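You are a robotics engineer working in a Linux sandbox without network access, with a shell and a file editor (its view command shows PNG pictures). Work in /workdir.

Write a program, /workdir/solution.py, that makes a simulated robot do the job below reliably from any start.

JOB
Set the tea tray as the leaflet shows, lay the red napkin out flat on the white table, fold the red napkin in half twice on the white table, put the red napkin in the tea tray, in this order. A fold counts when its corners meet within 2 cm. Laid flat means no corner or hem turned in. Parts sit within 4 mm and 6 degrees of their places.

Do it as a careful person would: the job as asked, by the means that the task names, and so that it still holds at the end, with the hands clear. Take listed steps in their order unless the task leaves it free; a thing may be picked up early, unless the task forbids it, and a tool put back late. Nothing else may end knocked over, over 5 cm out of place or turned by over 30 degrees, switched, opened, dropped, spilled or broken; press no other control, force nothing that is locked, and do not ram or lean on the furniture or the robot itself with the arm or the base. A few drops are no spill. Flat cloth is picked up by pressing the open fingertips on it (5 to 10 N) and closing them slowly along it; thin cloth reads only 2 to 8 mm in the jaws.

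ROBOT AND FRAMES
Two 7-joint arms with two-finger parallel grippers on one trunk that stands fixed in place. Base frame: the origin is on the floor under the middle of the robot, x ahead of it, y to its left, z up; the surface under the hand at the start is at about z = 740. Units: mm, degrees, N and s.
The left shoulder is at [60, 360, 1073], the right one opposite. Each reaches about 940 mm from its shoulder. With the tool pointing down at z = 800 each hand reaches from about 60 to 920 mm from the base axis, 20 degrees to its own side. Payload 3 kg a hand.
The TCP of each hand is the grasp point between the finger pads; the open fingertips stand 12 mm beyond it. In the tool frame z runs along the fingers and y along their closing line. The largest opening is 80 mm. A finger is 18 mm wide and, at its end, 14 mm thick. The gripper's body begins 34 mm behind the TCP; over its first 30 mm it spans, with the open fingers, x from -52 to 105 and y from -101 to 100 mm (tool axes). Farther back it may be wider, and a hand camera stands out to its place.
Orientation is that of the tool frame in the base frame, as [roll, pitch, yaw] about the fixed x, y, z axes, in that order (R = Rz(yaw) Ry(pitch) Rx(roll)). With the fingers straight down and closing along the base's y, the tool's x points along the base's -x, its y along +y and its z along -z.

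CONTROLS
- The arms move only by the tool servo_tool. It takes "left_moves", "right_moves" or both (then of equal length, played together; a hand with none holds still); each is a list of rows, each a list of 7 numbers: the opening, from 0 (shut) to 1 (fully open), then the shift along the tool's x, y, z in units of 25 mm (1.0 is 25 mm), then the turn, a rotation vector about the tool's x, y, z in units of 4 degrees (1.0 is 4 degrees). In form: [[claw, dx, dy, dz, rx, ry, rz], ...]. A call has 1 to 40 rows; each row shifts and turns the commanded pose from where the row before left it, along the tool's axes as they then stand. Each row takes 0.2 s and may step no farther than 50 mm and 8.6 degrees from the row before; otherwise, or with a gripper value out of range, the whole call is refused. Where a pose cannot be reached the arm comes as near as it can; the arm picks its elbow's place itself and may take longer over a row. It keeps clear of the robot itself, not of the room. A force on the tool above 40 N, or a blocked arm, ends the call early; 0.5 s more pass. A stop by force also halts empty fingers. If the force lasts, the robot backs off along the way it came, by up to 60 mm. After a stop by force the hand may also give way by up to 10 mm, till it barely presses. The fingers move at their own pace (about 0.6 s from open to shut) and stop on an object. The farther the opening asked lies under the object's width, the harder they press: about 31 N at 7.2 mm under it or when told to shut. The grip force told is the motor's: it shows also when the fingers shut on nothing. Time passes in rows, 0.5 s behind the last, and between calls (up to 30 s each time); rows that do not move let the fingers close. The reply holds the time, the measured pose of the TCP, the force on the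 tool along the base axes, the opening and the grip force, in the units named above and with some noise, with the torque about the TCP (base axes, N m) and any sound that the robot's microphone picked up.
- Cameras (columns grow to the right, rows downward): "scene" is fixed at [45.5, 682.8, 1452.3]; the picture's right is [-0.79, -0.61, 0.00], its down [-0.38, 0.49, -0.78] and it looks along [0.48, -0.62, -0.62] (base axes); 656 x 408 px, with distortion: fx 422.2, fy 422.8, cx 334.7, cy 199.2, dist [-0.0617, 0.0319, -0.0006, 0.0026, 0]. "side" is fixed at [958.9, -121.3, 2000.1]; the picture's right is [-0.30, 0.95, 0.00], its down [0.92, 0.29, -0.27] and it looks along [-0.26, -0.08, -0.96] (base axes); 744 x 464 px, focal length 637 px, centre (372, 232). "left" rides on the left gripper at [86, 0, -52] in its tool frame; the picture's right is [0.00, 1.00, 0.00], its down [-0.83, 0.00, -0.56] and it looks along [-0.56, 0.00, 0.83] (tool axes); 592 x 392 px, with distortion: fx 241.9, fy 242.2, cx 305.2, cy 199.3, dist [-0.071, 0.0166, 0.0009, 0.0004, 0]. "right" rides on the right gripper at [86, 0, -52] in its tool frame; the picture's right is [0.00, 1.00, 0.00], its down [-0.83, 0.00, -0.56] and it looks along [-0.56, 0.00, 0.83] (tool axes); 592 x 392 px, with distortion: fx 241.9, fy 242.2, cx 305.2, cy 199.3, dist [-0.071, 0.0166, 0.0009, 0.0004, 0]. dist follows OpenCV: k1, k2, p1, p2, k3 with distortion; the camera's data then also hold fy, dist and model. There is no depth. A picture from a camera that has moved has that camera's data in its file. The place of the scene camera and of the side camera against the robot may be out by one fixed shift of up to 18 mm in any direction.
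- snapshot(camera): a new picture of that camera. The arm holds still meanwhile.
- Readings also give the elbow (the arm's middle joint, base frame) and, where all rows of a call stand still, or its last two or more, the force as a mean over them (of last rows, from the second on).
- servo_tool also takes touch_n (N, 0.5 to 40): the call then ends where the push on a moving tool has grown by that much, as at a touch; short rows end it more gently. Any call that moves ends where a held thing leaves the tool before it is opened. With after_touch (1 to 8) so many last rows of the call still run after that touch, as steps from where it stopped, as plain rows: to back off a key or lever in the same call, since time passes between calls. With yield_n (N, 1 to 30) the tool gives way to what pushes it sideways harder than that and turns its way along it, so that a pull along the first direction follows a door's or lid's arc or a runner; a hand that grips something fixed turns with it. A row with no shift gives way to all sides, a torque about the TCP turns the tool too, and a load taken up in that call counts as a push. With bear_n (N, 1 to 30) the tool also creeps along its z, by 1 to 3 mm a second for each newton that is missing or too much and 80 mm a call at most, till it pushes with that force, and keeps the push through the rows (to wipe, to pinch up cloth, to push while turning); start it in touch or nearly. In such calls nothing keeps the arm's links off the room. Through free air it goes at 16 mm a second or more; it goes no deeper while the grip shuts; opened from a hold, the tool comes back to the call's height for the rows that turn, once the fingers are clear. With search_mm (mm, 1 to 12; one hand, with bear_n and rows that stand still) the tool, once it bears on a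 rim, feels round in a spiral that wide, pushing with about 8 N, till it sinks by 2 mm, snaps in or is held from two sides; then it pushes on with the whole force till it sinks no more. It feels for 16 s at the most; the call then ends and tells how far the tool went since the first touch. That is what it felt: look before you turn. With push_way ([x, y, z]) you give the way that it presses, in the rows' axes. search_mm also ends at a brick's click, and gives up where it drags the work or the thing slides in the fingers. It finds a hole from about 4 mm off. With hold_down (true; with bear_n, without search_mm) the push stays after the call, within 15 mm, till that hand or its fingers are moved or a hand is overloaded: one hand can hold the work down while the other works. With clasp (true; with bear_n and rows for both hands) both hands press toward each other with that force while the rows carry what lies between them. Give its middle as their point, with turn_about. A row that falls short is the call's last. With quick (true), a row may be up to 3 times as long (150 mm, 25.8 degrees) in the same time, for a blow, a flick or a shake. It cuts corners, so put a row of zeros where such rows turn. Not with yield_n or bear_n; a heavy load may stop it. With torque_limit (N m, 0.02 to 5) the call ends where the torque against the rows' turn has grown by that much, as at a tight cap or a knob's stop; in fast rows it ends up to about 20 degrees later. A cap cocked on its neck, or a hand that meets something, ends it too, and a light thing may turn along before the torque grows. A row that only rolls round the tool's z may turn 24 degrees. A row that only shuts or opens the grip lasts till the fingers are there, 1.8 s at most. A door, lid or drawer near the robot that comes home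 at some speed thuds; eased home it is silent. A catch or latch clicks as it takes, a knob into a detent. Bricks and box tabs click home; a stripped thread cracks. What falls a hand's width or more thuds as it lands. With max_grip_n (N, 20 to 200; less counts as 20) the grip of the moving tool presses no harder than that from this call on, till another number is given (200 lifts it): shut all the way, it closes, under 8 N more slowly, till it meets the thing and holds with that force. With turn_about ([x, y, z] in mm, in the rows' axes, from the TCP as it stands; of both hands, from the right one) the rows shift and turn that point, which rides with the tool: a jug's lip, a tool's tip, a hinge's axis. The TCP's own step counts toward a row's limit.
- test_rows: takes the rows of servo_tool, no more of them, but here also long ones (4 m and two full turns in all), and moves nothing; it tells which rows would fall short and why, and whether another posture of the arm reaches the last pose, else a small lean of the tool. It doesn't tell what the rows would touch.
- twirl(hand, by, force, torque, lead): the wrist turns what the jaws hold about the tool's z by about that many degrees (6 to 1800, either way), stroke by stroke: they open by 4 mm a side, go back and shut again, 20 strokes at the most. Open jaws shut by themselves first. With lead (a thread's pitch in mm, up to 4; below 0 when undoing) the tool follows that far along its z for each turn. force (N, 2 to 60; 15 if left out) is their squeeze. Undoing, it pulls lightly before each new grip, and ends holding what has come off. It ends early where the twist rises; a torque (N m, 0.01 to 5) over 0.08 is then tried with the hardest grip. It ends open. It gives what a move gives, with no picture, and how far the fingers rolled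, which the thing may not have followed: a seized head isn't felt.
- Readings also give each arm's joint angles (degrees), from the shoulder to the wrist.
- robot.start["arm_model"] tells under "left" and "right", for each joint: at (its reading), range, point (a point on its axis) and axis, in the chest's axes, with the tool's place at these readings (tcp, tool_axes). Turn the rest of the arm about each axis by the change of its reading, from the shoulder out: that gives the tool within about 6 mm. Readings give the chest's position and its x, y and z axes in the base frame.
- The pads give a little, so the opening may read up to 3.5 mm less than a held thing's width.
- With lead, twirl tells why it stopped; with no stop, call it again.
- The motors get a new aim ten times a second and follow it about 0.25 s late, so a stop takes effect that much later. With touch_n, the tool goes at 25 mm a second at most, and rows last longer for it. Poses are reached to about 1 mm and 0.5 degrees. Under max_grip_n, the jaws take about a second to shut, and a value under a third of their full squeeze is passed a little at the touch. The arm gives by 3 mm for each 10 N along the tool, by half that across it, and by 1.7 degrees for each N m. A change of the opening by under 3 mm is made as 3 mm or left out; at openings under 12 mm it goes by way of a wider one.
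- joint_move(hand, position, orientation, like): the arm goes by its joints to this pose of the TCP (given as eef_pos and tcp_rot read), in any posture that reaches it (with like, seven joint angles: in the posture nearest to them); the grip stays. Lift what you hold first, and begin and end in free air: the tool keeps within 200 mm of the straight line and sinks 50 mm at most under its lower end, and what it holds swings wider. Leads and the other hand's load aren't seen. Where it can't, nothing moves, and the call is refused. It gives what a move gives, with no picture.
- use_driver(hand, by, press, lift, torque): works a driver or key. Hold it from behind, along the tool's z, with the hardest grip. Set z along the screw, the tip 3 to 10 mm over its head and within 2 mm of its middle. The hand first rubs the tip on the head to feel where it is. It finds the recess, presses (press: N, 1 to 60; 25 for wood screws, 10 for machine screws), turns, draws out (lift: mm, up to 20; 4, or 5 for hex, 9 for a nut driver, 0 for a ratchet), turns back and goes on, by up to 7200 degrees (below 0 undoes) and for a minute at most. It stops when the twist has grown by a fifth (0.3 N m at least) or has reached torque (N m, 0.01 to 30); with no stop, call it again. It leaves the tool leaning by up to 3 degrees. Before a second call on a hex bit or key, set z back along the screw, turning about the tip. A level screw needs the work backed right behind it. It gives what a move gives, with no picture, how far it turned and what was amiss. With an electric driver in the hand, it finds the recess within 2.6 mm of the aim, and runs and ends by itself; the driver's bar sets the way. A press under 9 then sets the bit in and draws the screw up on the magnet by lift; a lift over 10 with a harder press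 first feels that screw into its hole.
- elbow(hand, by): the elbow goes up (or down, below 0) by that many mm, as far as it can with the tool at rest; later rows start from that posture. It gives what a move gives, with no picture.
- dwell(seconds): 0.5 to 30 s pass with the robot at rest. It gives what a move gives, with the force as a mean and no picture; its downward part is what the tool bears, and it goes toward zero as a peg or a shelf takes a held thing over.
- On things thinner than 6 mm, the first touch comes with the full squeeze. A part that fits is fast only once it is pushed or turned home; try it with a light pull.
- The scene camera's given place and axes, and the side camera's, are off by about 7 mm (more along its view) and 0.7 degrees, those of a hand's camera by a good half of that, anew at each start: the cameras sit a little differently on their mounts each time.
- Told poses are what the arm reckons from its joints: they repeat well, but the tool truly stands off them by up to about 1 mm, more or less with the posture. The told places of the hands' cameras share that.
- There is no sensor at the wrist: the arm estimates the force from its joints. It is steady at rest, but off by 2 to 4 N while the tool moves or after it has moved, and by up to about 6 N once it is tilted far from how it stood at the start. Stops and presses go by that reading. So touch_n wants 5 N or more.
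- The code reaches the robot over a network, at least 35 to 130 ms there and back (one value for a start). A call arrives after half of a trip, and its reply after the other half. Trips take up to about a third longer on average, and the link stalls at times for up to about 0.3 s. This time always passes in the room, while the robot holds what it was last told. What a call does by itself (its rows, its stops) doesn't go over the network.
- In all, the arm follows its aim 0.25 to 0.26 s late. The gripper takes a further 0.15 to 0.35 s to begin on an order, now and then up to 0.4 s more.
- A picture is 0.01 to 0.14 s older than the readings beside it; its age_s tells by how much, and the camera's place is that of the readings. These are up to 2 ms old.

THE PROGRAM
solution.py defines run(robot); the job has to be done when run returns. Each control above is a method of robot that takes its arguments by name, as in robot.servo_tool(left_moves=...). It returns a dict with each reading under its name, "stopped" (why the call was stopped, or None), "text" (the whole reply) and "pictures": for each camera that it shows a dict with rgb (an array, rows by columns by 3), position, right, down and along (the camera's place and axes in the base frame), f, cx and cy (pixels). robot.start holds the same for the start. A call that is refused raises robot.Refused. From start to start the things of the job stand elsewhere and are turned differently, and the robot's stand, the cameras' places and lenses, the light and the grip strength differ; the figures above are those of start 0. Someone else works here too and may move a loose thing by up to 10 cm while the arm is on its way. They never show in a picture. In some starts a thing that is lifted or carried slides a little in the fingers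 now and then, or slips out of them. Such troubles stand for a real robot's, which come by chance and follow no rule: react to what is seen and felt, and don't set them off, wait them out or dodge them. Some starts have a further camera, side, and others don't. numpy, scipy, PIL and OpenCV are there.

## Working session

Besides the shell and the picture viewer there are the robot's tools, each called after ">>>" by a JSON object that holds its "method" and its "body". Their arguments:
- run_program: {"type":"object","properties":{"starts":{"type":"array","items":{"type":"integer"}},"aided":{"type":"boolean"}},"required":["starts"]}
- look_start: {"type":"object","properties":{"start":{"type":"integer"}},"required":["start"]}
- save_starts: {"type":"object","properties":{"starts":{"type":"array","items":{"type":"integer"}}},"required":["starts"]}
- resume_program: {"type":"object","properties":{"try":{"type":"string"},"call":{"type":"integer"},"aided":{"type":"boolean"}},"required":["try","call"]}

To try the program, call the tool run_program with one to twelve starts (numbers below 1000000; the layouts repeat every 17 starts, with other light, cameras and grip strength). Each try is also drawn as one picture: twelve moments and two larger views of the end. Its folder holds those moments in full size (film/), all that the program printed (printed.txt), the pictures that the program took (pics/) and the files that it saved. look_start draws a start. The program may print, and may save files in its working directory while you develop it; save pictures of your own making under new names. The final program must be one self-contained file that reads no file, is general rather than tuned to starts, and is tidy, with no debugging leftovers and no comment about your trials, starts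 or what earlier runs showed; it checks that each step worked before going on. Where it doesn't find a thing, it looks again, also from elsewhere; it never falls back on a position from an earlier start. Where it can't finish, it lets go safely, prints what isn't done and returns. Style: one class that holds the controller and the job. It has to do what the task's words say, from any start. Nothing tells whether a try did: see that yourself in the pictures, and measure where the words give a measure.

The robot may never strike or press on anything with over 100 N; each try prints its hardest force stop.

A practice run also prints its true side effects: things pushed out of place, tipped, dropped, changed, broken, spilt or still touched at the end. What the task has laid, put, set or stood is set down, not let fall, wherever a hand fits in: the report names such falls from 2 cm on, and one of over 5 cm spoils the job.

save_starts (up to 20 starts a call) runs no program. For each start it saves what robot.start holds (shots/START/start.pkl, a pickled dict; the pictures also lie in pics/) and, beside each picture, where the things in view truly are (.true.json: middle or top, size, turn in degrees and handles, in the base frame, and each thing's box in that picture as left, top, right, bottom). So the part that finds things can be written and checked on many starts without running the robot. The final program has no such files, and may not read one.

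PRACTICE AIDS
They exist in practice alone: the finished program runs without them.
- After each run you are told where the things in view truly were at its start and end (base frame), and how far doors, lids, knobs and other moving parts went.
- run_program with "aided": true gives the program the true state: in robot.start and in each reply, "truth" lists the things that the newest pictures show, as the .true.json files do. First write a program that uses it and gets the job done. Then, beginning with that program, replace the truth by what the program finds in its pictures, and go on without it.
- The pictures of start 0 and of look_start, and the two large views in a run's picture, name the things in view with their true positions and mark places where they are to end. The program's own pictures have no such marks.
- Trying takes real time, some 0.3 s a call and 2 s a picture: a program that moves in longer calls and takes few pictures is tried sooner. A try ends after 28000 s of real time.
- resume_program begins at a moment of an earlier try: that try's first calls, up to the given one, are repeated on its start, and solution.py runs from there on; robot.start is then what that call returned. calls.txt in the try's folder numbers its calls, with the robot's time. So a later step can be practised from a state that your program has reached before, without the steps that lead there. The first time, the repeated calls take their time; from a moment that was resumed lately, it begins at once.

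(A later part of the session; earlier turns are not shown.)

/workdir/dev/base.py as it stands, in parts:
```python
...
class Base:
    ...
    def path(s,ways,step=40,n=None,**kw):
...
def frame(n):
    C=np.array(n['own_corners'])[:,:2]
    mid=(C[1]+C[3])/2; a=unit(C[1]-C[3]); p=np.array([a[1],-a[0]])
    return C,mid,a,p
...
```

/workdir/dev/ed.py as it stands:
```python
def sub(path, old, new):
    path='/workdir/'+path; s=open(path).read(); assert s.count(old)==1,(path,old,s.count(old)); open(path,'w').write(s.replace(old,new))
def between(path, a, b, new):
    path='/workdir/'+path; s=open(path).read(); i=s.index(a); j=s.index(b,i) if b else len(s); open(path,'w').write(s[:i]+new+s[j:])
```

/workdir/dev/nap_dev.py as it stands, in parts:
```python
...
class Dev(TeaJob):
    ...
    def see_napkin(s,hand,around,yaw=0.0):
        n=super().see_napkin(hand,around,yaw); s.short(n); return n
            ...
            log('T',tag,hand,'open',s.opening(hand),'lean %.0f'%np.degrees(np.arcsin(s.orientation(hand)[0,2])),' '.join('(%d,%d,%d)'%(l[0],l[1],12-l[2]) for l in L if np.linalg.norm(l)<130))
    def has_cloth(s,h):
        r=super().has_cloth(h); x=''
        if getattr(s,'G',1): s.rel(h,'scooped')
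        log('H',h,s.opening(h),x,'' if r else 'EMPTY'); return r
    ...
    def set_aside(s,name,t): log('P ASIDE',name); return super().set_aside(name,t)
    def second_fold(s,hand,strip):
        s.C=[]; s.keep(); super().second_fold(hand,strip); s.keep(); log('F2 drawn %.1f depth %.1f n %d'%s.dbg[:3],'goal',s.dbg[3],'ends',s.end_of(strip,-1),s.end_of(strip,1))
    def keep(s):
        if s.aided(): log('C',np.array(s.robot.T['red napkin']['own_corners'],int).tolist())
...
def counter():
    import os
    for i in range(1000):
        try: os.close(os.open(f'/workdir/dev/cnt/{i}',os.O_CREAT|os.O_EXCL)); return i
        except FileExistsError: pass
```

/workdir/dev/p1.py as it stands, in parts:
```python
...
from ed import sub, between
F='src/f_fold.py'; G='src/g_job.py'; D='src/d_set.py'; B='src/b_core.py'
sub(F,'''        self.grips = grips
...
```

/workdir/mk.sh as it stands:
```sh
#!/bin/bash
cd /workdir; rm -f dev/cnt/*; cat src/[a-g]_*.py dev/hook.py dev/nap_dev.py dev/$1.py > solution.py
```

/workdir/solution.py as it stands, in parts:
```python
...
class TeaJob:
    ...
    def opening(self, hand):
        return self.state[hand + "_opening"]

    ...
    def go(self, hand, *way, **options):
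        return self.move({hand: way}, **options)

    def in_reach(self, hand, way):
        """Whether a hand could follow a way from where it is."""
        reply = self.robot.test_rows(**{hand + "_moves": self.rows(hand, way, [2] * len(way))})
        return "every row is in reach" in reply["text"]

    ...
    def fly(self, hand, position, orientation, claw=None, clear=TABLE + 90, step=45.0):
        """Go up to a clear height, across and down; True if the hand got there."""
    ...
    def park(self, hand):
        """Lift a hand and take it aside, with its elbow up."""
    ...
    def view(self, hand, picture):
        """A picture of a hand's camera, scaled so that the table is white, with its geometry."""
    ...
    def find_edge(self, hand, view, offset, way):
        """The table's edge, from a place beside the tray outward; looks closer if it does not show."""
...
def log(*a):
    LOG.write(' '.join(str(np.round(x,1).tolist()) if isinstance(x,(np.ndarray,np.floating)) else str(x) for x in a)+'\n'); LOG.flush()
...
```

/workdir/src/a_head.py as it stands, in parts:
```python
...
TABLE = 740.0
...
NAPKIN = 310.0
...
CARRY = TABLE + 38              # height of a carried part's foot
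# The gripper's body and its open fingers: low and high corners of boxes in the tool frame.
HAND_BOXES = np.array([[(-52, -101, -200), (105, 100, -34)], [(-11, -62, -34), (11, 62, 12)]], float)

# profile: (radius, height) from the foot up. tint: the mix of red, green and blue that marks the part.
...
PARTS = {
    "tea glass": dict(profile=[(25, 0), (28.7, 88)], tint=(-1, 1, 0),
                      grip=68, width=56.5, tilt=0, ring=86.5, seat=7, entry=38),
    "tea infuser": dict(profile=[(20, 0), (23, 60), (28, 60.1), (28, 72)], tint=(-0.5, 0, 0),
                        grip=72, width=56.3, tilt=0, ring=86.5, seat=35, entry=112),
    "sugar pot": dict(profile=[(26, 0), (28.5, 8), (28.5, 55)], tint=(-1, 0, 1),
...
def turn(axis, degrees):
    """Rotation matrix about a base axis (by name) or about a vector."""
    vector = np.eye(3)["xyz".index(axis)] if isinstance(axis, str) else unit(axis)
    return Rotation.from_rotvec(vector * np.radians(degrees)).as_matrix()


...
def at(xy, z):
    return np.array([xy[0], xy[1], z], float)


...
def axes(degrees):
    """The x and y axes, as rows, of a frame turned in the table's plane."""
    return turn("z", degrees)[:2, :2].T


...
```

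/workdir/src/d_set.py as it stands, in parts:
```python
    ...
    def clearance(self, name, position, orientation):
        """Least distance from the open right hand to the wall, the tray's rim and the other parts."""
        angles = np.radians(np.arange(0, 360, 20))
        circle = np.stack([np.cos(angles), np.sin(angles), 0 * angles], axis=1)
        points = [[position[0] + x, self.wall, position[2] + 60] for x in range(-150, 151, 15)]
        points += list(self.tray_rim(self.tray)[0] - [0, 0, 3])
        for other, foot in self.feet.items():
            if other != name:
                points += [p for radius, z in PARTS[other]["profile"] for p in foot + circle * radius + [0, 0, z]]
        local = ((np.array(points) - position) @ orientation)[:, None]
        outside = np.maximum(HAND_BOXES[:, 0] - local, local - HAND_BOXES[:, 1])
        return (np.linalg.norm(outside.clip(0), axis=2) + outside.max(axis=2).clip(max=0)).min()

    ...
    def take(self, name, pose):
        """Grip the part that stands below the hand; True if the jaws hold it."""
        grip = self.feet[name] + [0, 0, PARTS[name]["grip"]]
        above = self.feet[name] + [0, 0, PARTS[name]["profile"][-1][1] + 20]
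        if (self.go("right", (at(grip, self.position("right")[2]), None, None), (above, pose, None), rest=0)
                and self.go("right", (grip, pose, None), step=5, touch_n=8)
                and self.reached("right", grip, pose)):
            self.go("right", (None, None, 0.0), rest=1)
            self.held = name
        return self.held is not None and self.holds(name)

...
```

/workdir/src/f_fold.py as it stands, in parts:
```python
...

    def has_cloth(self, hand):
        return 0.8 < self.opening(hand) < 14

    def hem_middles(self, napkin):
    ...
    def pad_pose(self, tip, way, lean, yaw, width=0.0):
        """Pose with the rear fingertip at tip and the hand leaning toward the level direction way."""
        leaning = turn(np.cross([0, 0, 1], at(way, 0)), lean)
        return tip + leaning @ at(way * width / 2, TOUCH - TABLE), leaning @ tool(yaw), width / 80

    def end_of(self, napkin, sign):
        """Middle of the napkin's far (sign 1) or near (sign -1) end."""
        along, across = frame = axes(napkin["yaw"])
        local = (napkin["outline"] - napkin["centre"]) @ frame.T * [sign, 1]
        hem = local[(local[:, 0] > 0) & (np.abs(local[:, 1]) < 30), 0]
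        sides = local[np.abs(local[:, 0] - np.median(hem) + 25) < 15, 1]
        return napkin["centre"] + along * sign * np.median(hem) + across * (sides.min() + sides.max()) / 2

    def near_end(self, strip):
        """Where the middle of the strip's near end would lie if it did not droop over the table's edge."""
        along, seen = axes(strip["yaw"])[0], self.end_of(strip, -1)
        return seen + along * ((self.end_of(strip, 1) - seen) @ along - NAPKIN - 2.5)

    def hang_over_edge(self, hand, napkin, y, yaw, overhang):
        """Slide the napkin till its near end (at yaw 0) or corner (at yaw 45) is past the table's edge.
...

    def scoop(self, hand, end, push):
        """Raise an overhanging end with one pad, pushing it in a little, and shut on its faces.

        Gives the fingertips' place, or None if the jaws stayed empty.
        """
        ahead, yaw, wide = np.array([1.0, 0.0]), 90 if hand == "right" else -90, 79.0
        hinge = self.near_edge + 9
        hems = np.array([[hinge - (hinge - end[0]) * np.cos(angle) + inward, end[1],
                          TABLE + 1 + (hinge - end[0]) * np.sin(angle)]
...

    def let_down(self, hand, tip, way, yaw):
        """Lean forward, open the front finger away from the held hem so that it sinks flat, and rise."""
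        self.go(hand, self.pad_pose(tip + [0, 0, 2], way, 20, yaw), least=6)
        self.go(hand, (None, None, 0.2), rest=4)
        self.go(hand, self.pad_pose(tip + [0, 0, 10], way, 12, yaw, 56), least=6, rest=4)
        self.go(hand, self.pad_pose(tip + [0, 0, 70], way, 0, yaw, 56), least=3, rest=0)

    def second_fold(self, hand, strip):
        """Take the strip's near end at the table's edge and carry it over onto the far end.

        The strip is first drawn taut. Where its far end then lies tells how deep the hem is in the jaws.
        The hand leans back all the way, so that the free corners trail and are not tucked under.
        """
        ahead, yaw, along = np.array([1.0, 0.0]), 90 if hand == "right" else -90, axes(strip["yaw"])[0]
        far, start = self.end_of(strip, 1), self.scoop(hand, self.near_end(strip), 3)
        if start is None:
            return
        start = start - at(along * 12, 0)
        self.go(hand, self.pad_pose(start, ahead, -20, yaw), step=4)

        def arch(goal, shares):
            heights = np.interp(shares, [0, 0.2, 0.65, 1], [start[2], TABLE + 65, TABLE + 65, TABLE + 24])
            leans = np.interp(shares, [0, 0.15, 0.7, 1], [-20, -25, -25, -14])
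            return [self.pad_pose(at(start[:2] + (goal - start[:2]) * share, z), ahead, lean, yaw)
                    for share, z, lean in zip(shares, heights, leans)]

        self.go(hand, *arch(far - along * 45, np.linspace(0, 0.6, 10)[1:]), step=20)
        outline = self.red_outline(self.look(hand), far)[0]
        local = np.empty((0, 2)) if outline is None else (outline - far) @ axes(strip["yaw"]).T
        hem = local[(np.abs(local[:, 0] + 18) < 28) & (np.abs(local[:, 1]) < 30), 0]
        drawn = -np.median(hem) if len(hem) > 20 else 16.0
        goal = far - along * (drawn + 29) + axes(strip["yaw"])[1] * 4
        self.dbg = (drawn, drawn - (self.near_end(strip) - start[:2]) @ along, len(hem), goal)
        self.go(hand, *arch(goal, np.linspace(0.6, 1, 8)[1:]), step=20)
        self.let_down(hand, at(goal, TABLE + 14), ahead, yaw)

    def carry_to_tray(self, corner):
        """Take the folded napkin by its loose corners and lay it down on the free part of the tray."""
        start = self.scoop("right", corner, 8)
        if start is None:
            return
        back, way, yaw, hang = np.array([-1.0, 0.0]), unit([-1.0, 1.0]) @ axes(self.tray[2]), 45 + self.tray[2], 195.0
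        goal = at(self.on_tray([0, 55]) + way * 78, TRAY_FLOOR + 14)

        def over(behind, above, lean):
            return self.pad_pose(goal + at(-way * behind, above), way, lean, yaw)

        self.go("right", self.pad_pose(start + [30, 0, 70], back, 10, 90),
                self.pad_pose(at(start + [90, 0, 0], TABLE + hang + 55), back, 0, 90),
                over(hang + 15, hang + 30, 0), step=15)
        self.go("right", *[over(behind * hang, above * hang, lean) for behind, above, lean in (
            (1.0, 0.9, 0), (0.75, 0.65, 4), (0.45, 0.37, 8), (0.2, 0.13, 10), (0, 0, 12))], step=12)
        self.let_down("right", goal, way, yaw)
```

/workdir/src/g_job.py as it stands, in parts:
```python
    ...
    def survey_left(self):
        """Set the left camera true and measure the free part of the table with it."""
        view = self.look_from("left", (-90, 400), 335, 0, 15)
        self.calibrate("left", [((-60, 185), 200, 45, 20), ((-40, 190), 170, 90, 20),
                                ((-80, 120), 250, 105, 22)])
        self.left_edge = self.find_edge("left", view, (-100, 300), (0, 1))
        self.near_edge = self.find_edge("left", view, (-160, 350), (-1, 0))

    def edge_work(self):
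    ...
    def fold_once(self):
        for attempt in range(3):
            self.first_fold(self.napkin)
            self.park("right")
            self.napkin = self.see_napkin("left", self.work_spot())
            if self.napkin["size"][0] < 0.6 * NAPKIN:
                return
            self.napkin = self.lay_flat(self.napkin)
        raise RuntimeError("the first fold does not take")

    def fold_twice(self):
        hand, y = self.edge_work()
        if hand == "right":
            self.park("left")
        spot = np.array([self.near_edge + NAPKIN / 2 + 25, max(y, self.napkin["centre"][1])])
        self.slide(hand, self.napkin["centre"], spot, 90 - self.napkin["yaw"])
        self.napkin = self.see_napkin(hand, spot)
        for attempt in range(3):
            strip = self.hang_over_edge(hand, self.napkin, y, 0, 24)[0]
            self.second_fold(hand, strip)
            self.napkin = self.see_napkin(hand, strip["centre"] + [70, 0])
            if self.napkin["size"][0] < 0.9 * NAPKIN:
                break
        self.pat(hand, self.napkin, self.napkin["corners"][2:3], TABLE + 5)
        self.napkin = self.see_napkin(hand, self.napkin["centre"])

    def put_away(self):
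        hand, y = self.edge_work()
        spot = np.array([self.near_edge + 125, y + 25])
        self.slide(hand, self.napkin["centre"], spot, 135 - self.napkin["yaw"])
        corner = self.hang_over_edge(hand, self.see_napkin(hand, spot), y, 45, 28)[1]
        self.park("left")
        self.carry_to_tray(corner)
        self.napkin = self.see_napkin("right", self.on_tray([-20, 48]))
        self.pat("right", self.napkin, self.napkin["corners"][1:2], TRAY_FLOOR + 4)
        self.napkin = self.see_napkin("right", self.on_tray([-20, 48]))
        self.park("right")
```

```bash
cd /workdir; grep -h "^S set" runs/069_*/log.txt runs/072_*/log.txt | sed 's/mount.*//' 
```

```text
S set 78 tray [725.1, -160.6, -0.0] [725.0, -160.0, 750.0] edges [-273.4, nan, -449.5] 
S set 80 tray [724.8, -259.7, 0.1] [725.0, -260.0, 750.0] edges [-273.7, nan, -449.5] 
S set 80 tray [725.4, -259.1, 0.1] [725.0, -260.0, 750.0] edges [-274.2, nan, -450.0] 
S set 87 tray [574.2, -310.1, 0.0] [575.0, -310.0, 750.0] edges [-274.1, nan, -450.0] 
S set 88 tray [674.7, -260.4, 0.1] [675.0, -260.0, 750.0] edges [-274.7, nan, -450.5] 
S set 78 tray [626.4, -209.9, -0.5] [625.0, -209.0, 750.0] edges [-274.9, nan, -450.0] 
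S set 95 tray [524.0, -110.4, 0.2] [526.0, -109.0, 750.0] edges [-273.3, nan, -449.5] 
S set 78 tray [625.8, -210.5, 0.1] [625.0, -210.0, 750.0] edges [-274.1, nan, -450.0] 
S set 84 tray [725.0, -309.2, 0.0] [725.0, -310.0, 750.0] edges [-275.1, nan, -450.5] 
S set 78 tray [675.3, -159.8, 0.0] [675.0, -160.0, 750.0] edges [-274.6, nan, -450.5] 
S set 98 tray [574.4, -309.9, -0.0] [575.0, -310.0, 750.0] edges [-274.0, nan, -449.5] 
S set 78 tray [675.1, -261.3, -0.0] [675.0, -260.0, 750.0] edges [-274.0, nan, -450.5] 
S set 78 tray [626.2, -210.3, 0.0] [625.0, -210.0, 750.0] edges [-274.0, nan, -450.0] 
S set 78 tray [525.2, -110.4, 0.2] [525.0, -110.0, 750.0] edges [-273.9, nan, -450.5] 
S set 78 tray [625.3, -210.0, 0.0] [625.0, -210.0, 750.0] edges [-274.0, nan, -450.0] 
S set 80 tray [724.8, -309.6, 0.1] [725.0, -310.0, 750.0] edges [-274.2, nan, -450.0] 
S set 78 tray [673.9, -210.0, -0.1] [675.0, -210.0, 750.0] edges [-274.8, nan, -449.5] 
S set 78 tray [624.9, -259.9, 0.1] [625.0, -260.0, 750.0] edges [-273.8, nan, -450.0] 
S set 86 tray [725.4, -260.5, -0.1] [725.0, -260.0, 750.0] edges [-273.9, nan, -449.5] 
S set 78 tray [674.7, -159.8, 0.2] [675.0, -160.0, 750.0] edges [-274.0, nan, -449.5] 
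S set 85 tray [623.0, -209.5, 0.2] [625.0, -210.0, 750.0] edges [-273.1, nan, -449.9] 
S set 78 tray [622.8, -209.1, 0.3] [625.0, -210.0, 750.0] edges [-273.0, nan, -450.1] 
```

```bash
cd /workdir; cp -r src src_v2; cat > /tmp/e.py <<'E'
import sys; sys.path.insert(0,'/workdir/dev')
from ed import *
# hand boxes by opening
sub('src/a_head.py','''# The gripper's body and its open fingers: low and high corners of boxes in the tool frame.
HAND_BOXES = np.array([[(-52, -101, -200), (105, 100, -34)], [(-11, -62, -34), (11, 62, 12)]], float)
''','''BODY_BOX = [(-52, -101, -200), (105, 100, -34)]     # the gripper's body in the tool frame
''')
sub('src/d_set.py','''        outside = np.maximum(HAND_BOXES[:, 0] - local, local - HAND_BOXES[:, 1])
''','''        half = min(PARTS[name]["width"] + 30, 80) / 2 + 20
        boxes = np.array([BODY_BOX, [(-11, -half, -34), (11, half, 12)]], float)
        outside = np.maximum(boxes[:, 0] - local, local - boxes[:, 1])
''')
sub('src/d_set.py','''        grip = self.feet[name] + [0, 0, PARTS[name]["grip"]]
        above''','''        grip = self.feet[name] + [0, 0, PARTS[name]["grip"] + 9 * max(pose[2, 0], 0)]
        above''')
between('src/f_fold.py','    def scoop(','    def let_down(','''    def scoop(self, hand, end, push, least):
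        """Raise an overhanging end with one pad, pushing it in a little, and shut on its faces.

        Gives the fingertips' place, or None after letting go if the jaws read less than least.
        """
        ahead, yaw, wide = np.array([1.0, 0.0]), 90 if hand == "right" else -90, 79.0
        hinge = self.near_edge + 9
        flap = max(hinge - end[0], 33.0)
        hems = np.array([[hinge - flap * np.cos(angle) + inward, end[1], TABLE + 1 + flap * np.sin(angle)]
                         for angle, inward in zip(np.radians(np.linspace(0, 55, 7)), np.linspace(push, 4, 7))])
        above, beside, below = (self.pad_pose(at([hinge - flap - 8, end[1]], TABLE + z), ahead, lean, yaw, wide)
                                for z, lean in ((45, -12), (-2, -12), (-24, -26)))

        def pose(tip, width=wide):
            return self.pad_pose(tip, ahead, lean, yaw, width)

        if not self.fly(hand, *above, clear=TABLE + 130):
            raise RuntimeError("the table's edge is out of reach")
        for lean in (-32, -28, -24):
            arc = hems - turn("y", lean) @ [0, 0, 23]
            way = [beside, below, pose(at(arc[0] - [2, 0, 0], TABLE - 23)), *map(pose, arc)]
            if self.in_reach(hand, way):
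                break
        if self.go(hand, *way, step=6, rest=1, touch_n=18):
            widths, rise = np.linspace(wide, 0, 11), np.array([6.0, 0, 8])
            self.go(hand, *[pose(arc[-1] + rise * i / 12, widths[max(0, i - 2)])[:2] + (widths[min(i, 10)] / 80,)
                            for i in range(1, 13)], step=6)
            if self.has_cloth(hand, least):
                return arc[-1] + rise
            self.go(hand, pose(arc[-1]), least=10)
        self.go(hand, beside, above, step=6)
        return None

''')
sub('src/f_fold.py','''    def has_cloth(self, hand):
        return 0.8 < self.opening(hand) < 14
''','''    def has_cloth(self, hand, least=0.8):
        return least < self.opening(hand) < 14
''')
sub('src/f_fold.py','def second_fold(self, hand, strip):','def second_fold(self, hand, strip, least):')
sub('src/f_fold.py','self.scoop(hand, self.near_end(strip), 3)','self.scoop(hand, self.near_end(strip), 3, least)')
sub('src/f_fold.py','''        if start is None:
            return
        start = start - at''','''        if start is None:
            return False
        start = start - at''')
sub('src/f_fold.py','(drawn + 29) + axes(strip["yaw"])[1] * 4','(drawn + 38) + axes(strip["yaw"])[1] * 1')
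sub('src/f_fold.py','''        self.let_down(hand, at(goal, TABLE + 14), ahead, yaw)
''','''        self.let_down(hand, at(goal, TABLE + 14), ahead, yaw)
        return True
''')
sub('src/f_fold.py','def carry_to_tray(self, corner):','def carry_to_tray(self, corner, least):')
sub('src/f_fold.py','''        start = self.scoop("right", corner, 8)
        if start is None:
            return
''','''        start = self.scoop("right", corner, 8, least)
        if start is None:
            return False
''')
sub('src/f_fold.py','''        self.let_down("right", goal, way, yaw)
''','''        self.let_down("right", goal, way, yaw)
        return True
''')
sub('src/g_job.py','''        self.near_edge = self.find_edge("left", view, (-160, 350), (-1, 0))
''','''        error = self.find_edge("left", view, (-160, 350), (-1, 0)) - self.near_edge
        if abs(error) < 10:
            self.mount["left"][:3] -= view["axes"][:, 0] * error
''')
sub('src/g_job.py','''        for attempt in range(3):
            strip = self.hang_over_edge(hand, self.napkin, y, 0, 24)[0]
            self.second_fold(hand, strip)
            self.napkin = self.see_napkin(hand, strip["centre"] + [70, 0])
            if self.napkin["size"][0] < 0.9 * NAPKIN:
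                break
''','''        for least in (1.95, 1.85, 0.8, 0.8):
            strip = self.hang_over_edge(hand, self.napkin, y, 0, 22)[0]
            carried = self.second_fold(hand, strip, least)
            self.napkin = self.see_napkin(hand, strip["centre"] + [70 * carried, 0])
            if self.napkin["size"][0] < 0.9 * NAPKIN:
                break
''')
sub('src/g_job.py','''        corner = self.hang_over_edge(hand, self.see_napkin(hand, spot), y, 45, 28)[1]
        self.park("left")
        self.carry_to_tray(corner)
''','''        self.park("left")
        for least in (2.4, 2.2, 0.8, 0.8):
            corner = self.hang_over_edge("right", self.see_napkin("right", spot), y, 45, 29)[1]
            if self.carry_to_tray(corner, least):
                break
''')
sub('dev/nap_dev.py','''    def has_cloth(s,h):
        r=super().has_cloth(h); x=\'\'''','''    def has_cloth(s,h,least=0.8):
        r=super().has_cloth(h,least); x=\'\'''')
sub('dev/nap_dev.py','''    def second_fold(s,hand,strip):
        s.C=[]; s.keep(); super().second_fold(hand,strip); s.keep(); log('F2 drawn %.1f depth %.1f n %d'%s.dbg[:3],'goal',s.dbg[3],'ends',s.end_of(strip,-1),s.end_of(strip,1))''','''    def second_fold(s,hand,strip,least):
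        s.dbg=(0,0,0,0); s.keep(); r=super().second_fold(hand,strip,least); s.keep(); log('F2 drawn %.1f depth %.1f n %d'%s.dbg[:3],'goal',s.dbg[3],'ends',s.end_of(strip,-1),s.end_of(strip,1)); return r''')
E
python3 /tmp/e.py && ./mk.sh e40 && python3 -c "import ast;ast.parse(open('solution.py').read())" && grep -n HAND_BOXES solution.py; grep -h "^T scooped" runs/069*/log.txt runs/072*/log.txt | awk '{print $3,$5,$7,$8,$9,$10,$11}' | tr '\n' ';'
```

```text
left 2.6 20 (66,-6,28) (50,-24,19)  ;right 3.0 32 (1,0,25) (3,0,29) (1,0,25) (3,0,15);left 2.0 32 (60,-36,8) (38,-42,-8)  ;right 3.2 32 (-4,0,25) (3,-1,31) (11,-1,28) (-2,0,14);right 2.2 20 (-67,-3,18) (-65,8,17)  ;right 2.9 32 (-3,0,23) (15,0,15) (19,-2,12) (-1,0,17);right 2.4 20 (-71,19,19) (-54,33,0)  ;right 3.2 32 (-2,0,30) (0,0,34) (3,0,28) (0,0,17);right 2.5 28 (-67,30,8) (-55,36,-10)  ;right 3.1 23 (-6,0,31) (-1,0,35) (3,0,33) (-3,0,17);right 2.2 20 (-74,20,13) (-62,32,-10)  ;right 3.0 32 (-3,0,29) (0,-2,30) (18,0,19) (-1,1,17);right 1.9 32 (-62,29,18) (-48,34,-12)  ;right 2.9 32 (-2,0,24) (-2,-1,32) (9,-1,20) (0,0,12);right 1.9 32 (-54,41,-10) (-72,38,-35)  ;right 2.7 32 (-3,0,24) (1,0,3) (-1,0,15) ;right 1.7 32 (-68,30,11) (-76,40,-17)  ;right 2.6 32 (-9,1,16) (15,0,13) (1,1,2) ;right 2.3 28 (-72,29,12) (-53,41,-14)  ;right 2.6 23 (5,0,15) (-3,10,27) (0,0,30) (5,0,0);right 2.4 32 (-71,28,12) (-54,40,-10)  ;right 3.0 32 (-1,0,23) (-2,-3,33) (0,-1,9) (2,0,10);left 2.3 32 (68,-37,6) (55,-41,-10)  ;right 2.7 32 (0,0,12) (-1,0,32) (-1,0,7) (1,0,2);left 2.7 32 (64,-33,7) (45,-38,-5)  ;right 3.0 32 (-2,0,18) (-2,1,30) (0,0,28) (1,0,5);right 1.7 32 (-59,36,12) (-77,44,-30)  ;right 2.7 32 (-5,1,33) (12,0,13) (-2,0,3) ;left 2.4 32 (64,-30,12) (44,-36,0)  ;right 3.0 32 (2,0,18) (1,1,31) (3,-1,23) (6,0,4);left 80.0 31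 (76,-52,9) (68,-59,-2)  ;right 2.2 32 (-67,33,7) (-53,42,-6)  ;right 3.0 32 (3,0,17) (-2,8,18) (0,0,31) (4,0,12);right 2.7 32 (-62,38,2) (-49,42,-10)  ;right 3.0 32 (4,0,18) (-3,11,25) (-4,-1,11) (4,0,10);
```

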